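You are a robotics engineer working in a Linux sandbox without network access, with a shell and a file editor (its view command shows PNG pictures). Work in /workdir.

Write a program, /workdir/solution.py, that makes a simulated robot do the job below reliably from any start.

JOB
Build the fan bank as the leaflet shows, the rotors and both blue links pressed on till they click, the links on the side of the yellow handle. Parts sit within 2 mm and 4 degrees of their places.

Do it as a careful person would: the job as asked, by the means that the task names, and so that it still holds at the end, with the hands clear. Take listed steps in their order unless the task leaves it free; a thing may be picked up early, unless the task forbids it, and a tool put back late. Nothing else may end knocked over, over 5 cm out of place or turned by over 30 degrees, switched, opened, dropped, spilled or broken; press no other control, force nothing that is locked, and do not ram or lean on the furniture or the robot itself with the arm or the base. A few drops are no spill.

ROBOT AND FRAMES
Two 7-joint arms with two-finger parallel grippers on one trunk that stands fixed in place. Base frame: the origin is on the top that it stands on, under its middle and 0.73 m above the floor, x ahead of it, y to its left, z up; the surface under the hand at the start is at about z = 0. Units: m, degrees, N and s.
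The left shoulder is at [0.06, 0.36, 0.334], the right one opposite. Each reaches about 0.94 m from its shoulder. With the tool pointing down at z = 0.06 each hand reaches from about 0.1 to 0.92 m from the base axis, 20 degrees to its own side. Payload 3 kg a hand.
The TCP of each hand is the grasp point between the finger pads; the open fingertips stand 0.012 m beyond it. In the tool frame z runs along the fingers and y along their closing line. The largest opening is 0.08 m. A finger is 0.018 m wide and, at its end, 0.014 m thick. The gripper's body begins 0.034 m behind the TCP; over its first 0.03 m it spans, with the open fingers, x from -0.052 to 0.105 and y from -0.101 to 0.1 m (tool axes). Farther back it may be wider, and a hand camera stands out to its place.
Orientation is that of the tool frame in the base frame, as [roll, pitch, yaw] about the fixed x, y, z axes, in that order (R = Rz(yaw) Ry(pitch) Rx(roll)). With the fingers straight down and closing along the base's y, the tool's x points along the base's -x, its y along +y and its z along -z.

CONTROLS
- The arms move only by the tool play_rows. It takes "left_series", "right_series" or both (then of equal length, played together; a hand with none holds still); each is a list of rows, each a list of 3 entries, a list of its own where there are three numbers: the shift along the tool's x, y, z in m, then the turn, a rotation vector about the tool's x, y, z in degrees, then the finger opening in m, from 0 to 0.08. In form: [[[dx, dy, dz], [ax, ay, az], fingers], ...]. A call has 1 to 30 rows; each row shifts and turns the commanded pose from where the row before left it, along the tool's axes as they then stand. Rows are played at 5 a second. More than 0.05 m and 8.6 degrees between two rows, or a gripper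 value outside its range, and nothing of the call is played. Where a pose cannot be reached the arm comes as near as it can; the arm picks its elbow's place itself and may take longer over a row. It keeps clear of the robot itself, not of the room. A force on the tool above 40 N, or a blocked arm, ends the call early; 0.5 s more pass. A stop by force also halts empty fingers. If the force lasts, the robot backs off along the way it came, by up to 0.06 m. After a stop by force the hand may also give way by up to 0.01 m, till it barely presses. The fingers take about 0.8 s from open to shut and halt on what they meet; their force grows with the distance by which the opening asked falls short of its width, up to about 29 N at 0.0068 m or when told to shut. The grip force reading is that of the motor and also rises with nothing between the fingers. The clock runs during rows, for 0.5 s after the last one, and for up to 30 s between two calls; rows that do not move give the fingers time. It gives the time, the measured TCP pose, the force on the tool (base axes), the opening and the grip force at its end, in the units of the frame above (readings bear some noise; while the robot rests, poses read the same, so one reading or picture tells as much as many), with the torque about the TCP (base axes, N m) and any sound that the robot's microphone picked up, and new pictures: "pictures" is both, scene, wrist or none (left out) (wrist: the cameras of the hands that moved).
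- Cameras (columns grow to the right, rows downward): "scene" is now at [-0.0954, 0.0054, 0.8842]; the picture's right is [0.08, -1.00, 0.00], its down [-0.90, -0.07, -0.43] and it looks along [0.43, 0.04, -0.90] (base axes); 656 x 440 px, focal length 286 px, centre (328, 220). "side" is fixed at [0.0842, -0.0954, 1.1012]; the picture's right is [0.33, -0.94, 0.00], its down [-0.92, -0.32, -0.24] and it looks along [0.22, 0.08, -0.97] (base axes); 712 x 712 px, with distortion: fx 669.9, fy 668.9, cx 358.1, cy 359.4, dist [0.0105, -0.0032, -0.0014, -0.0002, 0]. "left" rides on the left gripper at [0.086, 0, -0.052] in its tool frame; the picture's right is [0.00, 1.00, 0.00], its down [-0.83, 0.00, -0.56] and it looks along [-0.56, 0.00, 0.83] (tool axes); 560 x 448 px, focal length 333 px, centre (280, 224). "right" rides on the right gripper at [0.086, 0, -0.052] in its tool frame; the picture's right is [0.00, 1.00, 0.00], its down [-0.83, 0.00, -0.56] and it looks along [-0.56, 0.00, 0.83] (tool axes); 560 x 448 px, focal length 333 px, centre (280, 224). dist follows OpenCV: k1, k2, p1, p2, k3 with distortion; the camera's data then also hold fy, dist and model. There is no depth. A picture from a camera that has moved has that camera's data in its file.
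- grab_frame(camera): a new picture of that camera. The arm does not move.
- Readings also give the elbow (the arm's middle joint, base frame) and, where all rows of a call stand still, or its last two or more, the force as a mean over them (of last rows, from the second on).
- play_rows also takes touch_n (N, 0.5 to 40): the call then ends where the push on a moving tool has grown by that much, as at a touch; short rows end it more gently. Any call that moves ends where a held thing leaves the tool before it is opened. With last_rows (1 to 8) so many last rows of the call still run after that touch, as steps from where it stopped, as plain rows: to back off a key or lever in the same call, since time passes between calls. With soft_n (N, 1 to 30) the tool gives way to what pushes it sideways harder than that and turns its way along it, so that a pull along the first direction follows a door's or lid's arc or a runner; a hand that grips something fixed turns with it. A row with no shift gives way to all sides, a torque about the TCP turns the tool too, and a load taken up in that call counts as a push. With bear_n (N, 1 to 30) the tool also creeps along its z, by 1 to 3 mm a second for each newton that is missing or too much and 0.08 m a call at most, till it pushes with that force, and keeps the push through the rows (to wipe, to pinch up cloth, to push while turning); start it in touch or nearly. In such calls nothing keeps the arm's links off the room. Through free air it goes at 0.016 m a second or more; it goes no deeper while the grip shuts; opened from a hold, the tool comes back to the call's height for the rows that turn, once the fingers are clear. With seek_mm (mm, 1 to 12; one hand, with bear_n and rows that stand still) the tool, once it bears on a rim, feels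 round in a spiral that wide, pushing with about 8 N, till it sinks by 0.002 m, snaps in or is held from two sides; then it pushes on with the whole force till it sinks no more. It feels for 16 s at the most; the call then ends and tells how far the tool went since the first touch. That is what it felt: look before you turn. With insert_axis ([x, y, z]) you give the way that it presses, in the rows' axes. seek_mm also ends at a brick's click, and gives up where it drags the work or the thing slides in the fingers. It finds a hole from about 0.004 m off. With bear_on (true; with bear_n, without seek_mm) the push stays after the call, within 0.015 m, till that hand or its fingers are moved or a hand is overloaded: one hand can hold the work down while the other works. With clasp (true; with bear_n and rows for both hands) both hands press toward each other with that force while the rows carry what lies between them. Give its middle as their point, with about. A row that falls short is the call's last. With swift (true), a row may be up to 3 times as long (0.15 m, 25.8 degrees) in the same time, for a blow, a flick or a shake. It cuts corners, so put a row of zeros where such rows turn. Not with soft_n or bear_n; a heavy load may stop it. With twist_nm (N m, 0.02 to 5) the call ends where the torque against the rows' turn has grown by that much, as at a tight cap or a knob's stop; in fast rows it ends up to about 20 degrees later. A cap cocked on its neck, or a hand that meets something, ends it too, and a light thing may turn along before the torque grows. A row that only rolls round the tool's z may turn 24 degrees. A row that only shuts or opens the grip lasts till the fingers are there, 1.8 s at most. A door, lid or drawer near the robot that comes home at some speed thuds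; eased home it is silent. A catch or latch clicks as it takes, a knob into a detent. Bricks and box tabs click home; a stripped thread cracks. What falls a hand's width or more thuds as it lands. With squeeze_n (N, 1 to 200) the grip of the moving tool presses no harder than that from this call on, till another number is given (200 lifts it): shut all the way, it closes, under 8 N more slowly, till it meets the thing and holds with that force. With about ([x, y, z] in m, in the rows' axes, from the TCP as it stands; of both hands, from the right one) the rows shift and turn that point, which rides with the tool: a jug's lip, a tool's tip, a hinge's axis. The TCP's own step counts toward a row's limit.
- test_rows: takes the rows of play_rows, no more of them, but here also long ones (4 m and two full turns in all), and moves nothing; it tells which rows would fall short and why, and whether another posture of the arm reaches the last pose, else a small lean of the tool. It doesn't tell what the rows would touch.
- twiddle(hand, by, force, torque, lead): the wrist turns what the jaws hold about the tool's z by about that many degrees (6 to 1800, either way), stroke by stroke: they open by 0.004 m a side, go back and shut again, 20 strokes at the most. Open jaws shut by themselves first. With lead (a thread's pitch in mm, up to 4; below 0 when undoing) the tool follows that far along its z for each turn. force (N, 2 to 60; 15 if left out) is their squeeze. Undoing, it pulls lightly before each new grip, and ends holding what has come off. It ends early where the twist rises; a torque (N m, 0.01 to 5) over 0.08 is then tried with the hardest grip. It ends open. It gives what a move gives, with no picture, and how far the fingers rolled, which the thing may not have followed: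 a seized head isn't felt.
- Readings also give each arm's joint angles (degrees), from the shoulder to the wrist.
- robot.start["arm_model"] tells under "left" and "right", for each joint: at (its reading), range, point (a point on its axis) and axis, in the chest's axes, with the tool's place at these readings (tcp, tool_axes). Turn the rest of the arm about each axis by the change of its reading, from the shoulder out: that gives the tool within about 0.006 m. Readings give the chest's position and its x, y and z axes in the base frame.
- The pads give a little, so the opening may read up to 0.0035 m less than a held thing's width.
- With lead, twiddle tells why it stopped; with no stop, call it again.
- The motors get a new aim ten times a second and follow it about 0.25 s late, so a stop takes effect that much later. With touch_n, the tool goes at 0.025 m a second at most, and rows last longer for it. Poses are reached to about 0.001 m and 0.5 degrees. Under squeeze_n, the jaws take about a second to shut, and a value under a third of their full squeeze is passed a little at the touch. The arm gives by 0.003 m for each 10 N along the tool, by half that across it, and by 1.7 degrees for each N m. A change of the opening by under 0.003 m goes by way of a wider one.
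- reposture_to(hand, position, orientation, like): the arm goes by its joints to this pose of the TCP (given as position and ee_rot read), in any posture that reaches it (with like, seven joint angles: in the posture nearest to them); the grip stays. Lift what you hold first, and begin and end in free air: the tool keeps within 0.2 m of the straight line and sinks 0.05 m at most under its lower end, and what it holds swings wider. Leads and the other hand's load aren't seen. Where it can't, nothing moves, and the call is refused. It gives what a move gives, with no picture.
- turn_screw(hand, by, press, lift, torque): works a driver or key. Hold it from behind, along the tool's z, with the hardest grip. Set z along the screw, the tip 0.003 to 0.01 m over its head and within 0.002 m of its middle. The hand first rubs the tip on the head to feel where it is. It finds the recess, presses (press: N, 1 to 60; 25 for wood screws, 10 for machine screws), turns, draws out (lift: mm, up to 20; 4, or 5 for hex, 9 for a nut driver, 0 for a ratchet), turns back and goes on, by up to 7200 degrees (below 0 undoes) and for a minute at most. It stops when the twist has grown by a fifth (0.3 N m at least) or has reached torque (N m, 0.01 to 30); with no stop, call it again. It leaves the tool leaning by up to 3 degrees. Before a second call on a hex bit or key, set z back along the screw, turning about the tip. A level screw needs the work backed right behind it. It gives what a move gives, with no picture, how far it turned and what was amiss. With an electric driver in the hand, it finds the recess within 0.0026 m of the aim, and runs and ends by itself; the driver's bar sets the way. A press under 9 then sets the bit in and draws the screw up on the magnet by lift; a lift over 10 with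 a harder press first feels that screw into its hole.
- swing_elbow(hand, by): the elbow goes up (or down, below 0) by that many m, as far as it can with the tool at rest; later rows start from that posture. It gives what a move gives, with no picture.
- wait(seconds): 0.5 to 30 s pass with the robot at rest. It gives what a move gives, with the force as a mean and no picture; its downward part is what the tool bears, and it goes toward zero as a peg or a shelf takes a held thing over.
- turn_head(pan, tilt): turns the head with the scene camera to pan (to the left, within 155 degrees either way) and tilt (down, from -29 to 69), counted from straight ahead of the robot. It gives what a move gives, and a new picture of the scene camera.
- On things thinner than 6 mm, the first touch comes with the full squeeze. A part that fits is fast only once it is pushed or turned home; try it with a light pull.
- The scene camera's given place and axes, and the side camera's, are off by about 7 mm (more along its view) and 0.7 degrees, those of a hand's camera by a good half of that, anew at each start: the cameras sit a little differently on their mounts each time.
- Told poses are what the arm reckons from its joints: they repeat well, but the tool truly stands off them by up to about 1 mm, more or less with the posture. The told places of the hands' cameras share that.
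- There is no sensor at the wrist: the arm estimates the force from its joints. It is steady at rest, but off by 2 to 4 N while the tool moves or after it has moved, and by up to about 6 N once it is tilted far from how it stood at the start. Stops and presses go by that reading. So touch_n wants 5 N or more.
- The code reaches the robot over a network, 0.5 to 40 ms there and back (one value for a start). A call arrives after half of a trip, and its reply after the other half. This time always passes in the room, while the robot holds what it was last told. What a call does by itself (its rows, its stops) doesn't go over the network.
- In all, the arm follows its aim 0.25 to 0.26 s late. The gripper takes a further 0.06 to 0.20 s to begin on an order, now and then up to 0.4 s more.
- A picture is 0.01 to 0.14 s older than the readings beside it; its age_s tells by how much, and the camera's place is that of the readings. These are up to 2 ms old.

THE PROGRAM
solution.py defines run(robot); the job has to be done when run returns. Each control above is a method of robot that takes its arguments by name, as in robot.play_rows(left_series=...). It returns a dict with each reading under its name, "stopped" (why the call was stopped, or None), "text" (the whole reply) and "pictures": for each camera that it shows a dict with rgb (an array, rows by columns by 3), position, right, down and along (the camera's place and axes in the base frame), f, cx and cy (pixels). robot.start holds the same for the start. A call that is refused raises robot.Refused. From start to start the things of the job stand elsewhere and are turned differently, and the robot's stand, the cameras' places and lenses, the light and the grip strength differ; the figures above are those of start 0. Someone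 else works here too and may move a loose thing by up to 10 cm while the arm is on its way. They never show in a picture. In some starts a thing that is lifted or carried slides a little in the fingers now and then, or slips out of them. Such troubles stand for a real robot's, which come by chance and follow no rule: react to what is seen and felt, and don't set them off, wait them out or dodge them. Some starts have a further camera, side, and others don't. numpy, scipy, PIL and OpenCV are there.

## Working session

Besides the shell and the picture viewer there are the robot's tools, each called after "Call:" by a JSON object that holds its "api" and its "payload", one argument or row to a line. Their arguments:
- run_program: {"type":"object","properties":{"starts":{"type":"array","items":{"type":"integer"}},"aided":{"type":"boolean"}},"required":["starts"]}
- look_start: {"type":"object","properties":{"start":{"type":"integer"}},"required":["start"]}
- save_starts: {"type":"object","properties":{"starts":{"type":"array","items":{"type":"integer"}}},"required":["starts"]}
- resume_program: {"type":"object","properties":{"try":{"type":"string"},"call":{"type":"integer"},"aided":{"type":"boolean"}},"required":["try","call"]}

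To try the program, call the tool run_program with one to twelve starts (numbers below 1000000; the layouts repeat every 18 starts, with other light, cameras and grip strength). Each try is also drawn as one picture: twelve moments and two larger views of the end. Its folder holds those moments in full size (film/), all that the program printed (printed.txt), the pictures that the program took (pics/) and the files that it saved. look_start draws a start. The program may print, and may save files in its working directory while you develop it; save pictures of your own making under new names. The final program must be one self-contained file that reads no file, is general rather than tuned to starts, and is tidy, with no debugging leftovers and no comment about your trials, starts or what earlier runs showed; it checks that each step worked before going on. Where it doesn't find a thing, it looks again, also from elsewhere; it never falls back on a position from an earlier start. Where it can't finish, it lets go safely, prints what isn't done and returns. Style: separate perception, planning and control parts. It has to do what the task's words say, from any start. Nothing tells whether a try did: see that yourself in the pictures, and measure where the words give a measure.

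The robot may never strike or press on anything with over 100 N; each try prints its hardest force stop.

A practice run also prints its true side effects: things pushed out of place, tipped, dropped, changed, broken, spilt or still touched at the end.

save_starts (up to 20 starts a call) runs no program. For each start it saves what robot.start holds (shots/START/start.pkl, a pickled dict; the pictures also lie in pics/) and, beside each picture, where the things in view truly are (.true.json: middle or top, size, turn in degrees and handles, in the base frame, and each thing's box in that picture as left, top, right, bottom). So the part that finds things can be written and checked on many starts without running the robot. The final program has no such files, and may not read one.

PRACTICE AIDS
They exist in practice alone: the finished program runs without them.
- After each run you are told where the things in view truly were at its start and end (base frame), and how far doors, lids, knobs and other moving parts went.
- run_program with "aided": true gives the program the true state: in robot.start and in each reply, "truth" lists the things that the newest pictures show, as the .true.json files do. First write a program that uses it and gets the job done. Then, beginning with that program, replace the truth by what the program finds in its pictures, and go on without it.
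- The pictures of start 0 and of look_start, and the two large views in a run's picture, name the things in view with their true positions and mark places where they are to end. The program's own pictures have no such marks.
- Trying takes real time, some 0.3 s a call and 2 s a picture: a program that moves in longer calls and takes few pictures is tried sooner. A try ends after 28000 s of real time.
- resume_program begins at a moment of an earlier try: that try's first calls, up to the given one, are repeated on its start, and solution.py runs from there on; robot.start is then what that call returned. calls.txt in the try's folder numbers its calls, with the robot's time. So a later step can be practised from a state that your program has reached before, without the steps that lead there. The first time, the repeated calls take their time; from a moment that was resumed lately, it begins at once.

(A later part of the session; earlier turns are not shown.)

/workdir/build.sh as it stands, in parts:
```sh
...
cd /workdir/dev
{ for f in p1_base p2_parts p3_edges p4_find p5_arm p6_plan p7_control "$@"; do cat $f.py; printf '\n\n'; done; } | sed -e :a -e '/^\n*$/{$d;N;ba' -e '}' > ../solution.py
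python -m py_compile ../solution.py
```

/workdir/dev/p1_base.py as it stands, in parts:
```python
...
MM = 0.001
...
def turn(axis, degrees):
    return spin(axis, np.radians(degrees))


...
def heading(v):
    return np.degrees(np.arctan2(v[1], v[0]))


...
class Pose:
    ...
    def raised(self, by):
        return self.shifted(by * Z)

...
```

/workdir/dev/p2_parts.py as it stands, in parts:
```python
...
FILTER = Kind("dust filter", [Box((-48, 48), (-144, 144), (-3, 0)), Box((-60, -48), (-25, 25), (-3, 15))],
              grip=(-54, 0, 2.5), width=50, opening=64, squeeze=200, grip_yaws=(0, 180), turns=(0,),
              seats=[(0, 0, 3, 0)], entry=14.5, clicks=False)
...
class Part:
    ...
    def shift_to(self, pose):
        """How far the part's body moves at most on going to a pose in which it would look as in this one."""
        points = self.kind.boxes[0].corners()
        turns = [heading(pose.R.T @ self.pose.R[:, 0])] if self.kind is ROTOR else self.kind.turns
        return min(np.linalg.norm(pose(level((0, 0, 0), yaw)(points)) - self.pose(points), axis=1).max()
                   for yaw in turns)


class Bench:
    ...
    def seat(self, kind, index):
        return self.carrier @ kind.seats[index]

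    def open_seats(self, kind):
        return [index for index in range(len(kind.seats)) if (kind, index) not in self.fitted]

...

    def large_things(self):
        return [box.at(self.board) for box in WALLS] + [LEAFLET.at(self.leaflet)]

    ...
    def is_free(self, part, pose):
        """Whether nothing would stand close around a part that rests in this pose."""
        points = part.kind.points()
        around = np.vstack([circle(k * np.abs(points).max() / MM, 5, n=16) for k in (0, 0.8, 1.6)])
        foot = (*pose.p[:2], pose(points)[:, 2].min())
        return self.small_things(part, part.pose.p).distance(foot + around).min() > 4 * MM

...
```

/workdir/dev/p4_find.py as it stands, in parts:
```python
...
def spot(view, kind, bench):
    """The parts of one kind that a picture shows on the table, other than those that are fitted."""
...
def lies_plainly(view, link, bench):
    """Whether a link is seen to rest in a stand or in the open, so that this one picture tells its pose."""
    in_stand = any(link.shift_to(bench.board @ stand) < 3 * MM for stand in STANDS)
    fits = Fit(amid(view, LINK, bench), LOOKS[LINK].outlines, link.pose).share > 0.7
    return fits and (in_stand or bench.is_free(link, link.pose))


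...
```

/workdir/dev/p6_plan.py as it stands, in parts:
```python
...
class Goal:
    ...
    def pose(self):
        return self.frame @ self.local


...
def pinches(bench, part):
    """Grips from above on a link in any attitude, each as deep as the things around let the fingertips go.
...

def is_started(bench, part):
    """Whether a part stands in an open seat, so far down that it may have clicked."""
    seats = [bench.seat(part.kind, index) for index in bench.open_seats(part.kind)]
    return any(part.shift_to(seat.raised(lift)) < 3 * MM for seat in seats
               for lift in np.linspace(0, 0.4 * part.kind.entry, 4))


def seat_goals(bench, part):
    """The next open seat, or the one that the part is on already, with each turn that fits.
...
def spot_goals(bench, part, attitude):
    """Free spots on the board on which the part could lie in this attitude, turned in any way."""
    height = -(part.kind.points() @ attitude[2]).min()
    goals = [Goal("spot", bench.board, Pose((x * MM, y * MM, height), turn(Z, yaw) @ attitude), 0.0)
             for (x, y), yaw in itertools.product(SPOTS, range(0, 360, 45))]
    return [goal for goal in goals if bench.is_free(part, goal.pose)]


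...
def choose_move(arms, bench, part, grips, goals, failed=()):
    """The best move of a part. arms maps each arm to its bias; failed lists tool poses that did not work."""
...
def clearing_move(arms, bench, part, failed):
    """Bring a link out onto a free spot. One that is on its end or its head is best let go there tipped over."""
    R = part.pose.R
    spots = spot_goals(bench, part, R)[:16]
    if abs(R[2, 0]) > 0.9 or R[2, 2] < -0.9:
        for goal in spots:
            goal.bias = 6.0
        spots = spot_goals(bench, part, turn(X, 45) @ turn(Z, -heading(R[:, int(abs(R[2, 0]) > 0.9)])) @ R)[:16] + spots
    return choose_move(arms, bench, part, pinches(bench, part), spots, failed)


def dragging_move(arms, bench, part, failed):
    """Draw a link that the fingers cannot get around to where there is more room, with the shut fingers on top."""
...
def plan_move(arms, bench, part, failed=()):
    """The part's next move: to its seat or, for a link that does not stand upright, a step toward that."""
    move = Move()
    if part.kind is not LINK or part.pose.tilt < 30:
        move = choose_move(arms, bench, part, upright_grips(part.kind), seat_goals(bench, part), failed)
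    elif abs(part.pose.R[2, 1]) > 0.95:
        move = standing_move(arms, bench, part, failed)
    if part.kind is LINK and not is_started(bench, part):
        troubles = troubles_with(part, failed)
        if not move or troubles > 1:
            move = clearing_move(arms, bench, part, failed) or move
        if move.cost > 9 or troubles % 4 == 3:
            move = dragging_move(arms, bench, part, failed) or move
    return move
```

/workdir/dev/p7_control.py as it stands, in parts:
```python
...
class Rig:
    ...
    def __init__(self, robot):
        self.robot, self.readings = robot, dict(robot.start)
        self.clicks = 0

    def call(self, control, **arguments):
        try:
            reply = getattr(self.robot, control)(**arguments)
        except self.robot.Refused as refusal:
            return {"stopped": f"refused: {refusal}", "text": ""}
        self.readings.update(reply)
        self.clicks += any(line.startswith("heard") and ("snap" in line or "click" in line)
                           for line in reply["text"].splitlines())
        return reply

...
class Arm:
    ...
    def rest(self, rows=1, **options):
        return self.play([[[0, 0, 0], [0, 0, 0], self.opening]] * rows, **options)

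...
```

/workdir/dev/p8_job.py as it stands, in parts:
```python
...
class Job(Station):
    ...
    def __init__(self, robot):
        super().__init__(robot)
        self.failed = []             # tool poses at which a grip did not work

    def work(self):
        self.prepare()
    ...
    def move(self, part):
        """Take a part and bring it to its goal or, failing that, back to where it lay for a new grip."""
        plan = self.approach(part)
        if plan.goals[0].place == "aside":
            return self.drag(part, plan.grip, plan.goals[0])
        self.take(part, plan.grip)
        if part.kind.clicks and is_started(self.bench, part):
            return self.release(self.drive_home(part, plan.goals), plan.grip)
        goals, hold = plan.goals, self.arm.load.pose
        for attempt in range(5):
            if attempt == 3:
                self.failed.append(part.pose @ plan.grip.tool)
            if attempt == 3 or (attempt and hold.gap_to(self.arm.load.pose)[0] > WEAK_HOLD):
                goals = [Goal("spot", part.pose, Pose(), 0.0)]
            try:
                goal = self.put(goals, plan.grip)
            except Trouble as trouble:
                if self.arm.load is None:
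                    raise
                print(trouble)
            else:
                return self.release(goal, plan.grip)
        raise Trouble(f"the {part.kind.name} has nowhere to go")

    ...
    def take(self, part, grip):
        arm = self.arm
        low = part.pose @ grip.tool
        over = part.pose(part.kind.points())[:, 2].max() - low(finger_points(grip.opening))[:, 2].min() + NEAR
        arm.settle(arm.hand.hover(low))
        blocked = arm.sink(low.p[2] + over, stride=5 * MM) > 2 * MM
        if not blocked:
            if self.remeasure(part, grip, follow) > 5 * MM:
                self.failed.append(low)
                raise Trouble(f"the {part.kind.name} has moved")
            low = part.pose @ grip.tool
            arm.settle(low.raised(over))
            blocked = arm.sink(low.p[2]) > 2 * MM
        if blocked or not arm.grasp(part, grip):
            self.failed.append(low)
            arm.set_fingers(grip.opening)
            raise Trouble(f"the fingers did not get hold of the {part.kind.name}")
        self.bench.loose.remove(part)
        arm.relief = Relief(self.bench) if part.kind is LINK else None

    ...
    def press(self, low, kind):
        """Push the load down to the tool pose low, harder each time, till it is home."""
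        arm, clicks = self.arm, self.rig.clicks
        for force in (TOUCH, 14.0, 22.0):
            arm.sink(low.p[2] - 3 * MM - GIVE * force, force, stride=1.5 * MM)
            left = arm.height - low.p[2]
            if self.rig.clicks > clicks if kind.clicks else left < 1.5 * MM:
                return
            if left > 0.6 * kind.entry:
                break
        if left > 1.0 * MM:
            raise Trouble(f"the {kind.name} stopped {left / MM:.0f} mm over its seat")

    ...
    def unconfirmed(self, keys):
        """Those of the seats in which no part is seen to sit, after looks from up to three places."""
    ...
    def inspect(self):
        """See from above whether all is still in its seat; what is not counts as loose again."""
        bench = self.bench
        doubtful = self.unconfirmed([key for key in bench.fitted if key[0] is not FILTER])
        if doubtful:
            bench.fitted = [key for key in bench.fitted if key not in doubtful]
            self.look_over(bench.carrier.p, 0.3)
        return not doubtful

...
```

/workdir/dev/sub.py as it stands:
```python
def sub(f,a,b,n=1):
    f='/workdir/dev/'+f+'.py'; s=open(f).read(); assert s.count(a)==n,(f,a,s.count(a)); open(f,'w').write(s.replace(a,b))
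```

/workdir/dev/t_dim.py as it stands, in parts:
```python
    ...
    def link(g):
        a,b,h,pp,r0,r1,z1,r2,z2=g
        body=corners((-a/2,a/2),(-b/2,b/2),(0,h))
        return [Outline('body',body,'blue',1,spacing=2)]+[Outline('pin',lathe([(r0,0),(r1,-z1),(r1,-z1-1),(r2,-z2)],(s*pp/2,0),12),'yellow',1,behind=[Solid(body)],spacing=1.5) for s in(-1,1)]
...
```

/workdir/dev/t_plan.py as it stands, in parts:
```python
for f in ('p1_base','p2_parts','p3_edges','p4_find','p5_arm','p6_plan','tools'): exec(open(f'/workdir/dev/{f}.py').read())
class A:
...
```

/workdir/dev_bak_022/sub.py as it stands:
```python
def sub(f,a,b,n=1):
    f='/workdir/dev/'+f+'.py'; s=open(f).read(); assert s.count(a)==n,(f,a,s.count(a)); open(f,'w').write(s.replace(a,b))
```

```bash
cd /workdir && sed -n 655,731p runs/023_start604/log.txt | cut -c1-190; grep -n -A25 "SKEW" runs/023_start606/log.txt | tail -8 | cut -c1-150; grep -n -B8 -A8 "pop" runs/023_start606/log.txt runs/022_start600/log.txt | cut -c1-190
```

```text
the link does not sit right
[1761 2500s] v302 stock L(208,-17,46/t0)
[1761 2500s]    TRUTH [('link', [-41, -46, 31], 0), ('link', [-41, 47, 31], 0)]
[1764 2506s] v303 stock L(208,-17,46/t0)
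[1767 2510s]   v304 LOCATE [208.4 -21.5  48.9] [ 0.6 43.6 94.7] 0.74   TRUE [209. -18.  50.] y95.0 t0
[1767 2510s] PLAN link [208.4 -21.5  48.9] [ 0.6 43.6 94.7] left cost 1.7 lean 0 open 20 spot [ 52   9  15 154  -7  17 -12]
[1771 2528s]   v305 confirm link [208.7 -21.1  48.9] [ 1.2 43.8 95.2] d[ 0.3  0.5 -0. ] [-0.3  0.4  0.1] 0.58   TRUE [209. -18.  50.] y95.0 t0
[1775 2531s]     sink to 83.0 F7 left 0.2 F [0.4 1.8 0.5]
[1776 2531s]   v306 confirm link [208.8 -21.1  48.9] [ 1.1 43.8 95. ] d[ 0.1  0.  -0. ] [ 0.  -0.  -0.1] 0.65   TRUE [209. -18.  50.] y95.0 t0
[1780 2535s]     sink to 65.3 F7 left -1.0 F [ 2.1  2.1 -0.1]
[1781 2536s]     grasp True 8.7 8.5
[1782 2538s]    ! play_rows heard: pop
[1783 2538s]   v307 hold d[ 0.2 -0.   0.2] [-0.2 -0.1 -0.5] 0.88
[1792 2546s]   v308 hold d[ 0.1 -0.   0.1] [ 0.1 -0.   0.1] 0.72
[1796 2549s]     sink to 43.5 F7 left 0.2 F [1.1 2.  0.6]
[1797 2549s]   v309 hold d[0.1 0.  0.1] [0.  0.3 0.3] 0.61
[1801 2553s]     sink to 38.1 F7 left 0.2 F [ 2.7  1.4 -0.3]
[1809 2563s] v310 stock L(325,-345,18/t89)
[1812 2566s]   v311 LOCATE [ 325.7 -345.1   17.8] [-87.7  -0.   50.2] 0.90   TRUE [ 324. -343.   19.] y50.0 t90
[1812 2566s] PLAN link [ 325.8 -345.3   18.5] [  90.     0.  -129.7] left cost 2.9 lean -31 open 37 stand [ 92  49 -24  99 -10  10  49]
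[1817 2576s]   v312 measure link [ 327.  -345.9   16.7] [  89.6   -0.9 -130.4] d[ 1.3 -0.6 -1.7] [-0.4  0.8 -0.7] 0.92   TRUE [ 324. -343.   19.] y50.0 t90
[1821 2581s]     sink to 40.4 F7 left -0.5 F [0.6 2.1 0.1]
[1822 2581s]   v313 follow link [ 327.6 -346.3   16.9] [  89.6   -0.8 -132.1] d[ 0.6 -0.4  0.2] [ 0.  -0.1 -1.7] 0.67   TRUE [ 324. -343.   19.] y50.0 t90
[1826 2585s]     sink to 28.6 F7 left 0.1 F [1.6 0.1 1.4]
[1827 2587s]     grasp True 25.8 9.2
[1829 2588s]   v314 hold d[ 0.2 -0.   0.4] [-0.4  3.3  0.4] 0.98
[1837 2596s]   v315 hold d[0.2 0.  0.3] [ 0.2  1.3 -0.2] 0.92
[1837 2596s]   v315 stand d[-0.6 -0.5 -0.1] [-0. -0. -0.] 0.73
[1841 2599s]     sink to 47.5 F7 left -1.1 F [ 0.7  0.5 -1.6]
[1842 2599s]   v316 hold d[-0.   0.   0.1] [ 0.1 -0.4 -0.1] 0.95
[1842 2599s]   v316 stand d[ 0.2 -0.4  0.1] [ 0. -0.  0.] 0.70
[1846 2603s]     sink to 35.1 F7 left 1.2 F [ 3.1 -0.5  4.6]
[1852 2609s] v317 stock L(414,-310,22/t0)
[1852 2609s] PLAN link [ 414.2 -310.3   22. ] [  0.    0.  -89.8] left cost 0.9 lean 9 open 37 seat [55 60  9 60  1 65 59]
[1858 2618s]   v318 measure link [ 412.6 -310.4   22. ] [ -0.   -0.  -89.8] d[-1.6 -0.1 -0. ] [-0.  0. -0.] 0.82   TRUE [ 414. -310.   25.] y-90.0 t0
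[1862 2622s]     sink to 51.9 F7 left -0.7 F [1.4 1.6 0.6]
[1863 2622s]   v319 follow link [ 412.5 -310.    21.9] [ -0.   -0.  -89.7] d[-0.1  0.3 -0. ] [-0.   0.   0.1] 0.68   TRUE [ 414. -310.   25.] y-90.0 t0
[1867 2626s]     sink to 37.8 F7 left 0.3 F [1.5 1.5 1.3]
[1868 2628s]     grasp True 25.8 9.7
[1870 2629s]   v320 hold d[-0.   0.   0.1] [-0.5 -0.1  0.3] 0.89
[1881 2639s]   v321 hold d[-0.1  0.1  0. ] [-0.3 -0.8 -0.1] 0.95
[1881 2639s]   v321 carrier d[-0.7  0.3 -0.2] [-0.  -0.1 -0.1] 0.77
[1885 2642s]     sink to 73.6 F7 left 0.3 F [ 1.   3.1 -0.6]
[1887 2643s]   v322 hold d[-0.1 -0.   0. ] [ 0.2 -0.5 -0.1] 0.95
[1887 2643s]   v322 carrier d[ 0.  -0.1 -0.3] [ 0.   0.1 -0. ] 0.76
[1891 2648s]    ! play_rows heard: snap
[1892 2649s]     sink to 57.8 F7 left 5.9 F [-0.4  3.4  1.9]
[1892 2649s]     pressed link left 0.8 d[-0.7  0.   0.8] [ 0.1 -0.2 -0.1]
[1895 2651s]   v323 carrier d[-0.1  0.1  0.2] [-0.  -0.1  0. ] 0.78
[1895 2651s]   v323 measure link [207.7 -17.3  46.9] [ 0.   0.  89.7] d[-0.4  0.1  0.3] [ 0.   0.1 -0.2] 0.87   TRUE [209. -18.  50.] y-90.0 t0
[1895 2651s]   SEATED link 1
[1898 2654s]   v324 FIND carrier d[ 0.4 -0.1 -0.4] [ 0.  -0.1  0. ] 0.80
[1898 2654s]   v324 carrier d[ 0. -0. -0.] [ 0. -0. -0.] 0.80
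[1898 2654s]   v324 measure housing [ 249.7 -159.    46.4] [ 0.1 -0.  -0.1] d[-0.1 -0.4 -0.2] [ 0.1  0.1 -0.1] 0.80   TRUE [ 250. -159.   35.] y-90.0 t0
[1898 2654s]   SEATED housing 0
[1898 2654s]   v324 carrier d[ 0. -0. -0.] [ 0. -0. -0.] 0.80
[1898 2654s]   v324 measure housing [249.8 -64.5  46. ] [-0.  -0.  -0.3] d[ 0.   0.1 -0.6] [-0.   0.1 -0.2] 0.83   TRUE [250. -65.  35.] y-1.0 t0
[1898 2654s]   SEATED housing 1
[1898 2654s]   v324 carrier d[ 0. -0. -0.] [ 0. -0. -0.] 0.80
[1898 2654s]   v324 measure housing [249.9  29.3  47. ] [-0.1 -0.   0. ] d[ 0.  -0.   0.3] [-0.1  0.1  0.1] 0.79   TRUE [251.  29.  35.] y90.0 t0
[1898 2654s]   SEATED housing 2
[1898 2654s]   v324 carrier d[ 0. -0. -0.] [ 0. -0. -0.] 0.80
[1898 2654s]   v324 measure rotor [ 249.7 -159.2   44.7] [ 0. -0. -0.] d[-0.1 -0.6 -0.9] [-0.   0.1 -0. ] 0.95   TRUE [ 250. -159.   36.] y-60.0 t0
[1898 2654s]   SEATED rotor 0
[1898 2654s]   v324 carrier d[ 0. -0. -0.] [ 0. -0. -0.] 0.80
[1898 2654s]   v324 measure rotor [249.6 -64.4  44.8] [-0. -0. -0.] d[-0.2  0.2 -0.8] [-0.   0.1  0. ] 0.93   TRUE [250. -65.  36.] y0.0 t0
[1898 2654s]   SEATED rotor 1
[1898 2654s]   v324 carrier d[ 0. -0. -0.] [ 0. -0. -0.] 0.80
[1898 2654s]   v324 measure rotor [249.8  29.5  45.4] [-0.  0. -0.] d[-0.1  0.1 -0.2] [-0.   0.1  0. ] 0.93   TRUE [251.  29.  36.] y-60.0 t0
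[1898 2654s]   SEATED rotor 2
[1898 2654s]   v324 carrier d[ 0. -0. -0.] [ 0. -0. -0.] 0.80
[1898 2654s]   v324 measure link [ 208.4 -110.5   47. ] [ 0.  -0.  90.7] d[-0.1  1.1  0.5] [-0.   0.1  0.7] 0.52   TRUE [ 209. -111.   50.] y90.0 t0
[1898 2654s]   SEATED link 0
[1898 2654s]   v324 carrier d[ 0. -0. -0.] [ 0. -0. -0.] 0.80
[1898 2654s]   v324 measure link [208.2 -17.9  47. ] [ 0.  0. 90.] d[-0.4 -0.3  0.4] [-0.   0.1  0. ] 0.51   TRUE [209. -18.  50.] y-90.0 t0
[1898 2654s]   SEATED link 1
The fan bank is built.
232-[555 627s]   NOT SEATED link 0
233-the link does not sit right
234-[558 630s] v98 stock L(292,-345,13/t179) L(259,38,46/t0)
235-[558 630s]    TRUTH [('link', [-41, -47, 31], 0), ('link', [-7, -425, -9], 0)]
236-[561 634s] v99 stock L(292,-345,13/t179) L(258,37,46/t0)
237-[565 640s]   v100 LOCATE [258.8  37.9  46.6] [  0.4  -0.3 -95.8] 0.96   TRUE [259.  38.  50.] y84.0 t0
238-[565 640s] PLAN link [258.7  37.9  47. ] [ 0.  -0.  84.1] left cost 0.4 lean 10 open 37 seat [ 51   6   7 155  16  26  36]
239-[568 648s]   v101 measure link [258.8  37.6  46.9] [ 0.  -0.  84.6] d[ 0.1 -0.3 -0.1] [0.  0.  0.4] 0.89   TRUE [259.  38.  50.] y84.0 t0
runs/023_start606/log.txt-236-[561 634s] v99 stock L(292,-345,13/t179) L(258,37,46/t0)
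runs/023_start606/log.txt-237-[565 640s]   v100 LOCATE [258.8  37.9  46.6] [  0.4  -0.3 -95.8] 0.96   TRUE [259.  38.  50.] y84.0 t0
runs/023_start606/log.txt-238-[565 640s] PLAN link [258.7  37.9  47. ] [ 0.  -0.  84.1] left cost 0.4 lean 10 open 37 seat [ 51   6   7 155  16  26  36]
runs/023_start606/log.txt-239-[568 648s]   v101 measure link [258.8  37.6  46.9] [ 0.  -0.  84.6] d[ 0.1 -0.3 -0.1] [0.  0.  0.4] 0.89   TRUE [259.  38.  50.] y84.0 t0
runs/023_start606/log.txt-240-[572 651s]     sink to 76.8 F7 left 0.5 F [ 0.3  0.5 -0.8]
runs/023_start606/log.txt-241-[573 651s]   v102 follow link [258.8  37.5  47. ] [ 0.1 -0.  84.6] d[-0.  -0.1  0. ] [0.  0.1 0.1] 0.86   TRUE [259.  38.  50.] y84.0 t0
runs/023_start606/log.txt-242-[577 655s]     sink to 62.8 F7 left 0.1 F [-0.8 -0.5  0.1]
runs/023_start606/log.txt-243-[578 657s]     grasp True 25.6 7.7
runs/023_start606/log.txt:244:[580 659s]    ! play_rows heard: pop
runs/023_start606/log.txt-245-[581 660s]    ! play_rows heard: snap
runs/023_start606/log.txt-246-[581 660s]     sink to 57.8 F7 left 5.0 F [-1.1 -0.5  0.5]
runs/023_start606/log.txt-247-[581 660s]     pressed link left -0.1 d[-0.1 -0.7 -0.1] [-0.1  0.2 -0.2]
runs/023_start606/log.txt-248-[584 662s]   v103 carrier d[-0.  -0.9 -0.4] [0.1 0.1 0.1] 0.77
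runs/023_start606/log.txt-249-[584 662s]   v103 measure link [258.7  37.5  47. ] [ 0. -0. 90.] d[-0.3  0.3  0.4] [-0.1 -0.1 -0.1] 0.85   TRUE [259.  38.  50.] y90.0 t0
runs/023_start606/log.txt-250-[584 662s]   SEATED link 0
runs/023_start606/log.txt-251-[588 668s] v104 stock L(292,-340,7/t0)
runs/023_start606/log.txt-252-[591 671s]   v105 LOCATE [ 293.  -339.9    7.9] [ 2.3 -2.7 12.4] 0.89   TRUE [ 293. -340.   10.] y12.0 t0
--
runs/022_start600/log.txt-181-[469 540s] PLAN link [ 258.8 -160.9   48.3] [-0.2 -5.  90.8] left cost 0.5 lean 9 open 37 seat [ 62  27   6 119   7  43  63]
runs/022_start600/log.txt-182-[473 549s]   v81 confirm link [ 258.9 -160.9   48.3] [ 0.1 -3.8 91.8] d[0.1 0.  0. ] [-1.2  0.2  1. ] 0.83   TRUE [ 259. -162.   52.] y90.0 t0
runs/022_start600/log.txt-183-[477 552s]     sink to 81.2 F7 left 0.4 F [-0.7  0.  -0.1]
runs/022_start600/log.txt-184-[478 552s]   v82 confirm link [ 259.5 -160.8   48.4] [ 0.6 -3.1 92. ] d[0.6 0.2 0.1] [-0.7  0.5  0.3] 0.87   TRUE [ 259. -162.   52.] y90.0 t0
runs/022_start600/log.txt-185-[482 556s]     sink to 64.2 F7 left 0.5 F [-1.4  1.4  0.2]
runs/022_start600/log.txt-186-[483 558s]     grasp True 25.7 9.4
runs/022_start600/log.txt-187-[484 558s]    ! play_rows heard: snap
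runs/022_start600/log.txt-188-[485 560s]     sink to 57.8 F7 left 6.3 F [-1.6  2.1  1.4]
runs/022_start600/log.txt:189:[486 561s]    ! play_rows heard: pop
runs/022_start600/log.txt-190-[486 561s]     sink to 55.7 F14 left 8.5 F [-1.   2.3  2. ]
runs/022_start600/log.txt-191-[487 564s]    ! play_rows heard: snap
runs/022_start600/log.txt-192-[487 564s]     sink to 53.3 F22 left 10.8 F [-2.1  3.4  1.2]
runs/022_start600/log.txt-193-[487 564s]     pressed link left 1.2 d[1.2 0.2 1.2] [2.2 0.4 2.3]
runs/022_start600/log.txt-194-[490 566s]   v83 carrier d[ 0.1  1.4 -0.4] [ 0.1 -0.  -0.2] 0.85
runs/022_start600/log.txt-195-[490 566s]   v83 measure link [ 258.5 -161.2   47. ] [ 0. -0. 92.] d[-0.2 -0.6  0.5] [-0.1  0.1  2.4] 0.90   TRUE [ 259. -162.   50.] y92.0 t0
runs/022_start600/log.txt-196-[490 566s]   SEATED link 0
runs/022_start600/log.txt-197-[497 575s] v84 stock L(344,-535,4/t90)
```

```bash
cd /workdir && sed -n 421,620p runs/023_start604/log.txt | grep -v -E "sink|carrier d|hold d|stand d" | cut -c1-170 | head -130; for d in runs/019_* runs/017_*; do grep -c "heard: snap" $d/log.txt; done | sort | uniq -c
```

```text
[1135 1760s] DROP seat carrier [ 134.1 -115.1   20.8] [ -2.2  -1.6 -88. ]
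dropped on purpose
[1140 1765s] v187 stock L(383,-190,21/t0)
[1140 1765s]    TRUTH [('link', [-41, -47, 31], 0), ('link', [135, -124, 7], 47)]
[1143 1769s] v188 stock L(383,-190,20/t0)
[1143 1769s] PLAN link [ 383.4 -190.9   21. ] [-0.  -0.  93.6] right cost 0.5 lean 9 open 37 seat [ 24   5   3 156   8  28  16]
[1147 1773s]   v189 measure link None None 0.47 
the link is not where it was seen
[1150 1775s] v190 stock L(383,-190,21/t0)
[1150 1775s]    TRUTH [('link', [-41, -47, 31], 0), ('link', [135, -124, 7], 47)]
[1153 1779s] v191 stock L(383,-190,20/t0)
[1156 1782s]   v192 LOCATE [ 383.3 -186.6   24.2] [  1.1  47.1 -86.3] 0.94   TRUE [ 384. -189.   26.] y-87.0 t47
[1156 1782s] PLAN link [ 383.3 -186.6   24.2] [  1.1  47.1 -86.3] left cost 2.3 lean 0 open 20 spot [ 50  35  10 107  -9  38 -22]
[1164 1803s]   v193 confirm link [ 383.  -185.6   24.1] [  1.1  47.4 -86.2] d[-0.3  1.  -0.1] [0.2 0.  0.2] 0.85   TRUE [ 384. -189.   26.] y-87.0 t47
[1169 1807s]   v194 confirm link [ 383.1 -184.9   24. ] [  0.9  46.7 -86.1] d[ 0.1  0.7 -0.1] [-0.6  0.1  0.2] 0.79   TRUE [ 384. -189.   26.] y-87.0 t47
[1174 1813s]     grasp True 8.4 23.4
[1199 1836s] v198 stock L(326,-359,14/t0)
[1203 1840s]   v199 LOCATE [ 329.8 -355.7   22.4] [  -1.5   46.3 -133.4] 0.91   TRUE [ 329. -357.   26.] y-133.0 t47
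[1203 1840s] PLAN link [ 329.8 -355.7   22.4] [  -1.5   46.3 -133.4] left cost 2.4 lean -12 open 20 spot [ 60  55  11  73   3  48 -68]
[1209 1856s]   v200 confirm link [ 330.1 -355.6   22.3] [  -0.6   46.3 -132.7] d[ 0.4  0.1 -0. ] [-0.5 -0.4  0. ] 0.82   TRUE [ 329. -357.   26.] y-133.0 t47
[1214 1859s]   v201 confirm link [ 330.2 -355.8   22.3] [   0.2   46.4 -132.1] d[ 0.  -0.2 -0. ] [-0.3 -0.5  0.1] 0.64   TRUE [ 329. -357.   26.] y-133.0 t47
[1219 1865s]     grasp True 8.7 6.1
[1238 1883s] v205 stock L(327,-357,27/t179)
[1241 1886s]   v206 LOCATE [ 330.5 -354.5   22.5] [  -1.    46.4 -132.6] 0.93   TRUE [ 330. -356.   26.] y-132.0 t47
[1241 1886s] PLAN link [ 330.5 -354.5   22.5] [  -1.    46.4 -132.6] left cost 2.1 lean 0 open 20 spot [ 56  60  22  65 -22  59 -53]
[1246 1900s]   v207 confirm link [ 330.9 -354.    22.5] [  -0.7   46.3 -132.6] d[ 0.3  0.5 -0. ] [-0.3 -0.1 -0.2] 0.79   TRUE [ 330. -356.   26.] y-132.0 t47
[1251 1904s]   v208 confirm link [ 331.  -354.    22.4] [   0.2   46.3 -131.6] d[ 0.2 -0.  -0. ] [-0.4 -0.4  0.3] 0.79   TRUE [ 330. -356.   26.] y-132.0 t47
[1256 1910s]     grasp True 8.4 24.2
[1263 1916s] DROP spot hover carrier [  81.  -289.3   18.3] [ -0.7  46.1 -87. ]
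dropped on purpose
[1269 1922s] v211 stock L(331,-358,21/t0)
[1269 1922s]    TRUTH [('link', [-41, -47, 31], 0), ('link', [83, -291, 7], 47)]
[1272 1925s] v212 stock L(330,-358,20/t0)
[1272 1925s] PLAN link [ 330.8 -358.7   21. ] [  0.    0.  -86.4] left cost 0.8 lean 9 open 37 seat [65 61  4 58  7 64 67]
[1276 1930s]   v213 measure link None None 0.44 
the link is not where it was seen
[1279 1932s] v214 stock L(331,-358,21/t0)
[1279 1932s]    TRUTH [('link', [-41, -47, 31], 0), ('link', [83, -291, 7], 47)]
[1282 1935s] v215 stock L(330,-358,20/t0)
[1285 1938s]   v216 LOCATE [ 330.7 -353.9   22.3] [  0.2  46.8 -86.9] 0.88   TRUE [ 332. -356.   26.] y-87.0 t47
[1285 1938s] PLAN link [ 330.7 -353.9   22.3] [  0.2  46.8 -86.9] left cost 2.3 lean -11 open 20 spot [ 53  53  21  81 -19  38  -9]
[1289 1951s]   v217 confirm link [ 330.9 -354.1   22.3] [  0.5  46.7 -86.6] d[ 0.2 -0.1  0. ] [-0.1 -0.2  0.2] 0.89   TRUE [ 332. -356.   26.] y-87.0 t47
[1291 1953s]   v218 confirm link [ 330.9 -353.9   22.3] [  0.1  46.8 -86.8] d[-0.   0.1 -0. ] [0.  0.2 0. ] 0.67   TRUE [ 332. -356.   26.] y-87.0 t47
[1296 1959s]     grasp True 8.7 6.9
[1320 1981s] v222 stock L(327,-357,27/t179)
[1324 1985s]   v223 LOCATE [ 331.1 -353.7   22.5] [  -1.3   46.6 -132.3] 0.87   TRUE [ 330. -356.   26.] y-132.0 t47
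[1324 1985s] PLAN link [ 331.1 -353.7   22.5] [  -1.3   46.6 -132.3] left cost 1.7 lean 0 open 20 spot [ 50  62  31  65 -31  61 -49]
[1329 1999s]   v224 confirm link [ 331.4 -353.6   22.4] [  -0.5   46.8 -131.9] d[ 0.3  0.1 -0. ] [-0.3 -0.5 -0.3] 0.85   TRUE [ 330. -356.   26.] y-132.0 t47
[1334 2002s]   v225 confirm link [ 331.7 -353.8   22.4] [  -0.1   46.4 -131.5] d[ 0.3 -0.1 -0. ] [-0.4  0.   0.2] 0.73   TRUE [ 330. -356.   26.] y-132.0 t47
[1339 2009s]     grasp True 8.7 8.2
[1360 2028s] v229 stock L(327,-357,27/t179)
[1363 2031s]   v230 LOCATE [ 330.4 -354.    22.4] [  -1.3   46.8 -132.6] 0.92   TRUE [ 330. -356.   26.] y-132.0 t47
[1363 2031s] PLAN link [ 330.4 -354.    22.4] [  -1.3   46.8 -132.6] left cost 2.1 lean 0 open 20 spot [ 56  60  21  66 -22  59 -53]
[1368 2045s]   v231 confirm link [ 330.7 -353.9   22.4] [  -0.5   47.  -131.9] d[ 0.3  0.1 -0. ] [-0.2 -0.5  0.1] 0.85   TRUE [ 330. -356.   26.] y-132.0 t47
[1373 2049s]   v232 confirm link [ 331.1 -353.7   22.3] [   0.3   46.7 -131.3] d[ 0.4  0.2 -0.1] [-0.5 -0.3  0. ] 0.82   TRUE [ 330. -356.   26.] y-132.0 t47
[1378 2054s]     grasp True 8.4 20.7
[1400 2074s] v236 stock L(330,-359,21/t0)
[1403 2077s]   v237 LOCATE [ 330.3 -353.6   23.6] [ -0.2  47.1 -86.5] 0.80   TRUE [ 331. -356.   26.] y-87.0 t47
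[1403 2077s] PLAN link [ 330.3 -353.6   23.6] [ -0.2  47.1 -86.5] left cost 1.7 lean 0 open 20 spot [ 52  61  28  65 -28  60  -5]
[1408 2089s]   v238 confirm link [ 330.6 -352.9   23.5] [  0.1  47.1 -86.4] d[ 0.3  0.7 -0.1] [ 0.  -0.2 -0.1] 0.84   TRUE [ 331. -356.   26.] y-87.0 t47
[1413 2093s]   v239 confirm link [ 331.  -353.    23.5] [ -0.   47.2 -86.6] d[ 0.3 -0.1 -0. ] [ 0.1  0.1 -0.1] 0.81   TRUE [ 331. -356.   26.] y-87.0 t47
[1418 2099s]     grasp True 8.7 6.7
[1442 2120s] v243 stock L(327,-358,27/t179)
[1446 2125s]   v244 LOCATE [ 330.4 -354.8   22.3] [  -2.3   46.5 -133.3] 0.88   TRUE [ 330. -357.   26.] y-133.0 t47
[1446 2125s] PLAN link [ 330.4 -354.8   22.3] [  -2.3   46.5 -133.3] left cost 2.1 lean 0 open 20 spot [ 56  60  21  65 -22  59 -53]
[1451 2138s]   v245 confirm link [ 330.7 -354.7   22.3] [  -2.1   46.3 -133.7] d[ 0.3  0.  -0. ] [-0.2  0.  -0.5] 0.74   TRUE [ 330. -357.   26.] y-133.0 t47
[1454 2141s]   v246 confirm link [ 330.5 -355.3   22.4] [  -0.5   46.6 -132.6] d[-0.1 -0.6  0.1] [-0.6 -1.  -0. ] 0.74   TRUE [ 330. -357.   26.] y-133.0 t47
[1459 2147s]     grasp True 8.7 9.8
[1480 2165s] v250 stock L(334,-357,14/t0)
[1484 2169s]   v251 LOCATE [ 331.1 -354.1   22. ] [  0.5  46.2 -42.3] 0.90   TRUE [ 333. -356.   26.] y-43.0 t47
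[1484 2169s] PLAN link [ 331.1 -354.1   22. ] [  0.5  46.2 -42.3] left cost 2.4 lean 0 open 27 spot [ 43  68  45  63 -46  66  27]
[1490 2185s]   v252 confirm link [ 331.1 -354.1   22. ] [  0.4  46.3 -42.1] d[-0.  0. -0.] [0.  0.1 0.3] 0.78   TRUE [ 333. -356.   26.] y-43.0 t47
[1495 2189s]   v253 confirm link [ 331.1 -354.1   22. ] [ -0.2  46.6 -42.6] d[ 0.1 -0.   0. ] [-0.1  0.6 -0.1] 0.73   TRUE [ 333. -356.   26.] y-43.0 t47
[1500 2196s]     grasp True 8.4 19.7
[1520 2213s] v257 stock L(332,-357,20/t0)
[1523 2216s]   v258 LOCATE [ 330.3 -353.1   23.1] [ -0.6 -46.4 121.5] 0.86   TRUE [ 332. -355.   26.] y-59.0 t47
[1523 2216s] PLAN link [ 330.3 -353.1   23.1] [ -0.6 -46.4 121.5] left cost 2.4 lean -12 open 20 spot [ 43  58  36  79 -46  44  34]
[1528 2230s]   v259 confirm link [ 330.1 -352.8   23.1] [  0.  -46.3 121.2] d[-0.3  0.3 -0.1] [-0.3  0.3  0.2] 0.87   TRUE [ 332. -355.   26.] y-59.0 t47
[1533 2234s]   v260 confirm link [ 329.8 -352.2   22.9] [ -0.4 -45.8 121.5] d[-0.3  0.7 -0.2] [-0.3 -0.5 -0. ] 0.75   TRUE [ 332. -355.   26.] y-59.0 t47
[1538 2240s]     grasp True 8.7 6.2
[1558 2257s] v264 stock L(334,-358,21/t0)
[1561 2260s]   v265 LOCATE [ 332.1 -354.4   22.3] [  0.1  46.1 -57.6] 0.86   TRUE [ 334. -356.   26.] y-58.0 t47
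[1561 2260s] PLAN link [ 332.1 -354.4   22.3] [  0.1  46.1 -57.6] left cost 1.7 lean 0 open 20 spot [ 52  62  27  64 -28  60  23]
[1566 2271s]   v266 confirm link [ 332.2 -354.4   22.3] [  0.1  46.6 -57.7] d[0.1 0.1 0. ] [ 0.4  0.2 -0.1] 0.83   TRUE [ 334. -356.   26.] y-58.0 t47
[1571 2275s]   v267 confirm link [ 332.3 -354.3   22.3] [  0.3  46.7 -57.4] d[0.  0.1 0. ] [ 0.1 -0.   0.2] 0.88   TRUE [ 334. -356.   26.] y-58.0 t47
[1576 2281s]     grasp True 9.0 5.3
[1594 2296s] v271 stock L(332,-358,14/t0)
[1597 2299s]   v272 LOCATE [ 330.5 -354.4   22.5] [  0.9  46.5 -57.1] 0.89   TRUE [ 332. -356.   26.] y-58.0 t47
[1597 2299s] PLAN link [ 330.5 -354.4   22.5] [  0.9  46.5 -57.1] left cost 1.7 lean 0 open 20 spot [ 53  62  27  64 -28  60  23]
[1602 2311s]   v273 confirm link [ 330.4 -354.4   22.5] [  0.3  46.6 -57.5] d[-0.1  0.   0. ] [-0.2  0.4  0.1] 0.77   TRUE [ 332. -356.   26.] y-58.0 t47
[1607 2315s]   v274 confirm link [ 330.4 -354.1   22.5] [ -0.1  46.5 -57.6] d[ 0.   0.3 -0. ] [-0.2  0.2  0.1] 0.87   TRUE [ 332. -356.   26.] y-58.0 t47
[1612 2321s]     grasp True 8.7 9.2
[1617 2324s] DROP spot hover carrier [  81.2 -289.7   18.4] [  0.6  46.4 -57.1]
dropped on purpose
[1622 2329s] v277 stock L(318,-354,18/t90)
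[1622 2329s]    TRUTH [('link', [-41, -47, 31], 0), ('link', [67, -291, 0], 90)]
[1625 2332s] v278 stock L(318,-354,18/t89)
[1630 2338s]   v279 LOCATE [ 318.3 -354.6   17.6] [ 90.4  -0.3 -55.1] 0.89   TRUE [ 316. -356.   19.] y-55.0 t90
[1630 2338s] PLAN link [ 318.3 -354.6   18.5] [ 90.    0.  -55.1] left cost 4.4 lean 0 open 31 spot [ 47  63  37  66 -38  62  31]
[1634 2365s]   v280 measure link [ 318.  -353.9   18.5] [ 90.    0.  -55.1] d[-0.3  0.7 -0. ] [ 0.  0. -0.] 0.94   TRUE [ 316. -356.   19.] y-55.0 t90
[1639 2370s]   v281 follow link [ 318.2 -354.1   18.4] [ 90.1   0.  -55.1] d[ 0.2 -0.3 -0.1] [ 0.1 -0.1  0. ] 0.78   TRUE [ 316. -356.   19.] y-55.0 t90
[1644 2376s]     grasp True 19.6 9.8
[1672 2403s] v285 stock L(330,-354,18/t90)
[1675 2406s]   v286 LOCATE [ 330.1 -354.8   18.2] [-90.7   0.2   0.3] 0.91   TRUE [ 331. -352.   19.] y-180.0 t90
[1675 2406s] PLAN link [ 330.1 -354.8   18.5] [  90.     0.  -179.5] left cost 1.2 lean 45 open 37 stand [42 55 38 96 52 -8 91]
[1681 2418s]   v287 measure link [ 330.3 -355.    18.5] [  90.     0.  -179.5] d[ 0.1 -0.2 -0. ] [ 0.  0. -0.] 0.93   TRUE [ 331. -352.   19.] y-180.0 t90
[1686 2423s]   v288 follow link [ 330.4 -355.4   18.5] [  90.     0.  -179.9] d[ 0.2 -0.5 -0. ] [-0.   0.  -0.4] 0.79   TRUE [ 331. -352.   19.] y-180.0 t90
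[1690 2428s]     grasp True 25.5 9.2
[1698 2435s] DROP stand hover carrier [ 165.6 -244.3   22.9] [13.   1.6 90. ]
dropped on purpose
     24 5
```

```bash
cd /workdir
python - <<'EOF'
exec(open('dev/sub.py').read())
sub('p7_control','''        self.clicks = 0
''','''        self.clicks = 0              # how many snap fits have been heard to take, less those heard to open again
''')
sub('p7_control','''        self.clicks += any(line.startswith("heard") and ("snap" in line or "click" in line)
                           for line in reply["text"].splitlines())
''','''        heard = " ".join(line for line in reply["text"].splitlines() if line.startswith("heard"))
        self.clicks += ("snap" in heard or "click" in heard) - ("pop" in heard)
''')
sub('p8_job','''        self.failed = []             # tool poses at which a grip did not work
''','''        self.failed = []             # tool poses at which a grip did not work
        self.clicks_before = 0       # the count of clicks before the present part was taken
''')
sub('p8_job','''        self.take(part, plan.grip)
        if part.kind.clicks and is_started(self.bench, part):
''','''        self.clicks_before = self.rig.clicks
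        self.take(part, plan.grip)
        if part.kind.clicks and self.bench.has_started(part):
''')
sub('p8_job','''        arm, clicks = self.arm, self.rig.clicks
        for force''','''        arm = self.arm
        for force''')
sub('p8_job','''            if self.rig.clicks > clicks if kind.clicks else left < 1.5 * MM:''','''            if self.rig.clicks > self.clicks_before if kind.clicks else left < 1.5 * MM:''')
sub('p8_job','''        """See from above whether all is still in its seat; what is not counts as loose again."""
        bench = self.bench
        doubtful = self.unconfirmed([key for key in bench.fitted if key[0] is not FILTER])
''','''        """See whether all is still in its seat and no click is missing; what is in doubt counts as loose again."""
        bench = self.bench
        doubtful = self.unconfirmed([key for key in bench.fitted if key[0] is not FILTER])
        clicking = [key for key in bench.fitted if key[0].clicks]
        if self.rig.clicks < len(clicking):
            doubtful, self.rig.clicks = doubtful + clicking, len(clicking)
''')
sub('p6_plan','''def is_started(bench, part):
    """Whether a part stands in an open seat, so far down that it may have clicked."""
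    seats = [bench.seat(part.kind, index) for index in bench.open_seats(part.kind)]
    return any(part.shift_to(seat.raised(lift)) < 3 * MM for seat in seats
               for lift in np.linspace(0, 0.4 * part.kind.entry, 4))


''','')
sub('p6_plan','not is_started(bench, part)','not bench.has_started(part)')
sub('p2_parts','''    def large_things(self):
''','''    def has_started(self, part):
        """Whether a part stands in an open seat, so far down that it may have clicked."""
        seats = [self.seat(part.kind, index) for index in self.open_seats(part.kind)]
        return any(part.shift_to(seat.raised(lift)) < 3 * MM for seat in seats
                   for lift in np.linspace(0, 0.4 * part.kind.entry, 4))

    def large_things(self):
''')
sub('p4_find','''    """Whether a link is seen to rest in a stand or in the open, so that this one picture tells its pose."""''','''    """Whether a link is seen to rest in a stand, in a seat or in the open, so that one picture tells its pose."""''')
sub('p4_find','''    return fits and (in_stand or bench.is_free(link, link.pose))''','''    return fits and (in_stand or bench.has_started(link) or bench.is_free(link, link.pose))''')
sub('p6_plan','''    """Bring a link out onto a free spot. One that is on its end or its head is best let go there tipped over."""
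    R = part.pose.R
    spots = spot_goals(bench, part, R)[:16]
    if abs(R[2, 0]) > 0.9 or R[2, 2] < -0.9:
        for goal in spots:
            goal.bias = 6.0
        spots = spot_goals(bench, part, turn(X, 45) @ turn(Z, -heading(R[:, int(abs(R[2, 0]) > 0.9)])) @ R)[:16] + spots
    return choose_move(arms, bench, part, pinches(bench, part), spots, failed)
''','''    """Bring a link out onto a free spot.

    One that would stay there on its head, an end or a corner is best set upright or let go tipped toward its side.
    """
    R, options = part.pose.R, [(part.pose.R, 0.0)]
    if abs(R[2, 1]) < 0.5 and part.pose.tilt > 30:
        options = [(raised_toward(R, R[:, 1] * np.copysign(1, R[2, 1]), 45), 0.0), (R, 6.0)]
        options[1:1] = [(raised_toward(R, R[:, 2], 60), 0.0)] * (part.pose.tilt < 60)
    spots = [goal for attitude, bias in options for goal in spot_goals(bench, part, attitude, bias)[:16]]
    return choose_move(arms, bench, part, pinches(bench, part), spots, failed)
''')
EOF
grep -n "is_started" dev/*.py; cat dev/t_wedge.py
```

```text
exec(open('/workdir/dev/t_link.py').read().split("if __name__")[0])
exec(open('/workdir/dev/t_plan.py').read().split("if __name__")[0].split('\n',1)[1])
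f='/tmp/wedged.pkl'
if not os.path.exists(f):
    C=load('/tmp/cases_021_.pkl'); W=[]
    for i,j in ((5,99),(9,88),(12,82),(16,105),(26,149),(30,72),(33,84),(36,83),(41,105),(42,124),(48,115),(55,131),(58,157),(61,82),(65,142)):
        run,k,t=C[i]; sh=Shot(run,k); p=locate_link([sh.view,Shot(run,j).view],sh.bench,np.array(t['centre'])); W.append((run,k,(p.p,p.R)))
    for run,k,c in (('021_start500',80,(472,-179,19)),('021_start506',112,(102,-25,5)),('021_start509',151,(695,-386,5))):
        sh=Shot(run,k); p=min(spot(sh.view,LINK,sh.bench),key=lambda p:np.linalg.norm(p.pose.p-np.array(c)*MM)).pose; W.append((run,k,(p.p,p.R)))
    pickle.dump(W,open(f,'wb'))
W=load(f)
for i in eval(sys.argv[1]):
    run,k,p=W[i]; sh=Shot(run,k); _,arms=setup(int(run[-3:])%18); bench=sh.bench; bench.loose=[]
    for a in arms: a.planner.set_room(bench.large_things())
    part=Part(LINK,Pose(*p),True); bench.loose.append(part); t0=time.time(); m=plan_move({a:0 for a in arms},bench,part)
    body=part.pose(LINK.boxes[0].corners())[:,2]*1000
    head='%d %s %s t%d body z %.0f..%.0f'%(i,run[-3:],(bench.board.inv()(part.pose.p)*1000).round(),part.pose.tilt,body.min(),body.max())
    if not m.arm: print(head,'NONE',len(pinches(bench,part)),'%.0fs'%(time.time()-t0),flush=True); continue
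    t=part.pose@m.grip.tool; th=bench.small_things(part,part.pose.p); fp=t(finger_points(m.grip.opening))
    x,_,z=t.inv()(part.pose(LINK.boxes[0].lattice(2.5))).T/MM; held=np.mean((np.abs(x)<9)&(z<11.5))
    print(head,m.arm.side,m.goals[0].place,'cost %.1f bias %.1f lean %d'%(m.cost,m.grip.bias,np.degrees(np.arcsin(t.R[2,0]))),'close along',(part.pose.R.T@t.R[:,1]).round(1),'w %.1f'%(m.grip.width*1000),'gap %.1f tip %.1f held %.2f'%(th.distance(fp).min()*1000,fp[:,2].min()*1000,held),'%.0fs'%(time.time()-t0),m.goals[0].place=='aside' and ((m.goals[0].pose.p-part.pose.p)*1000).round(),flush=True)
```

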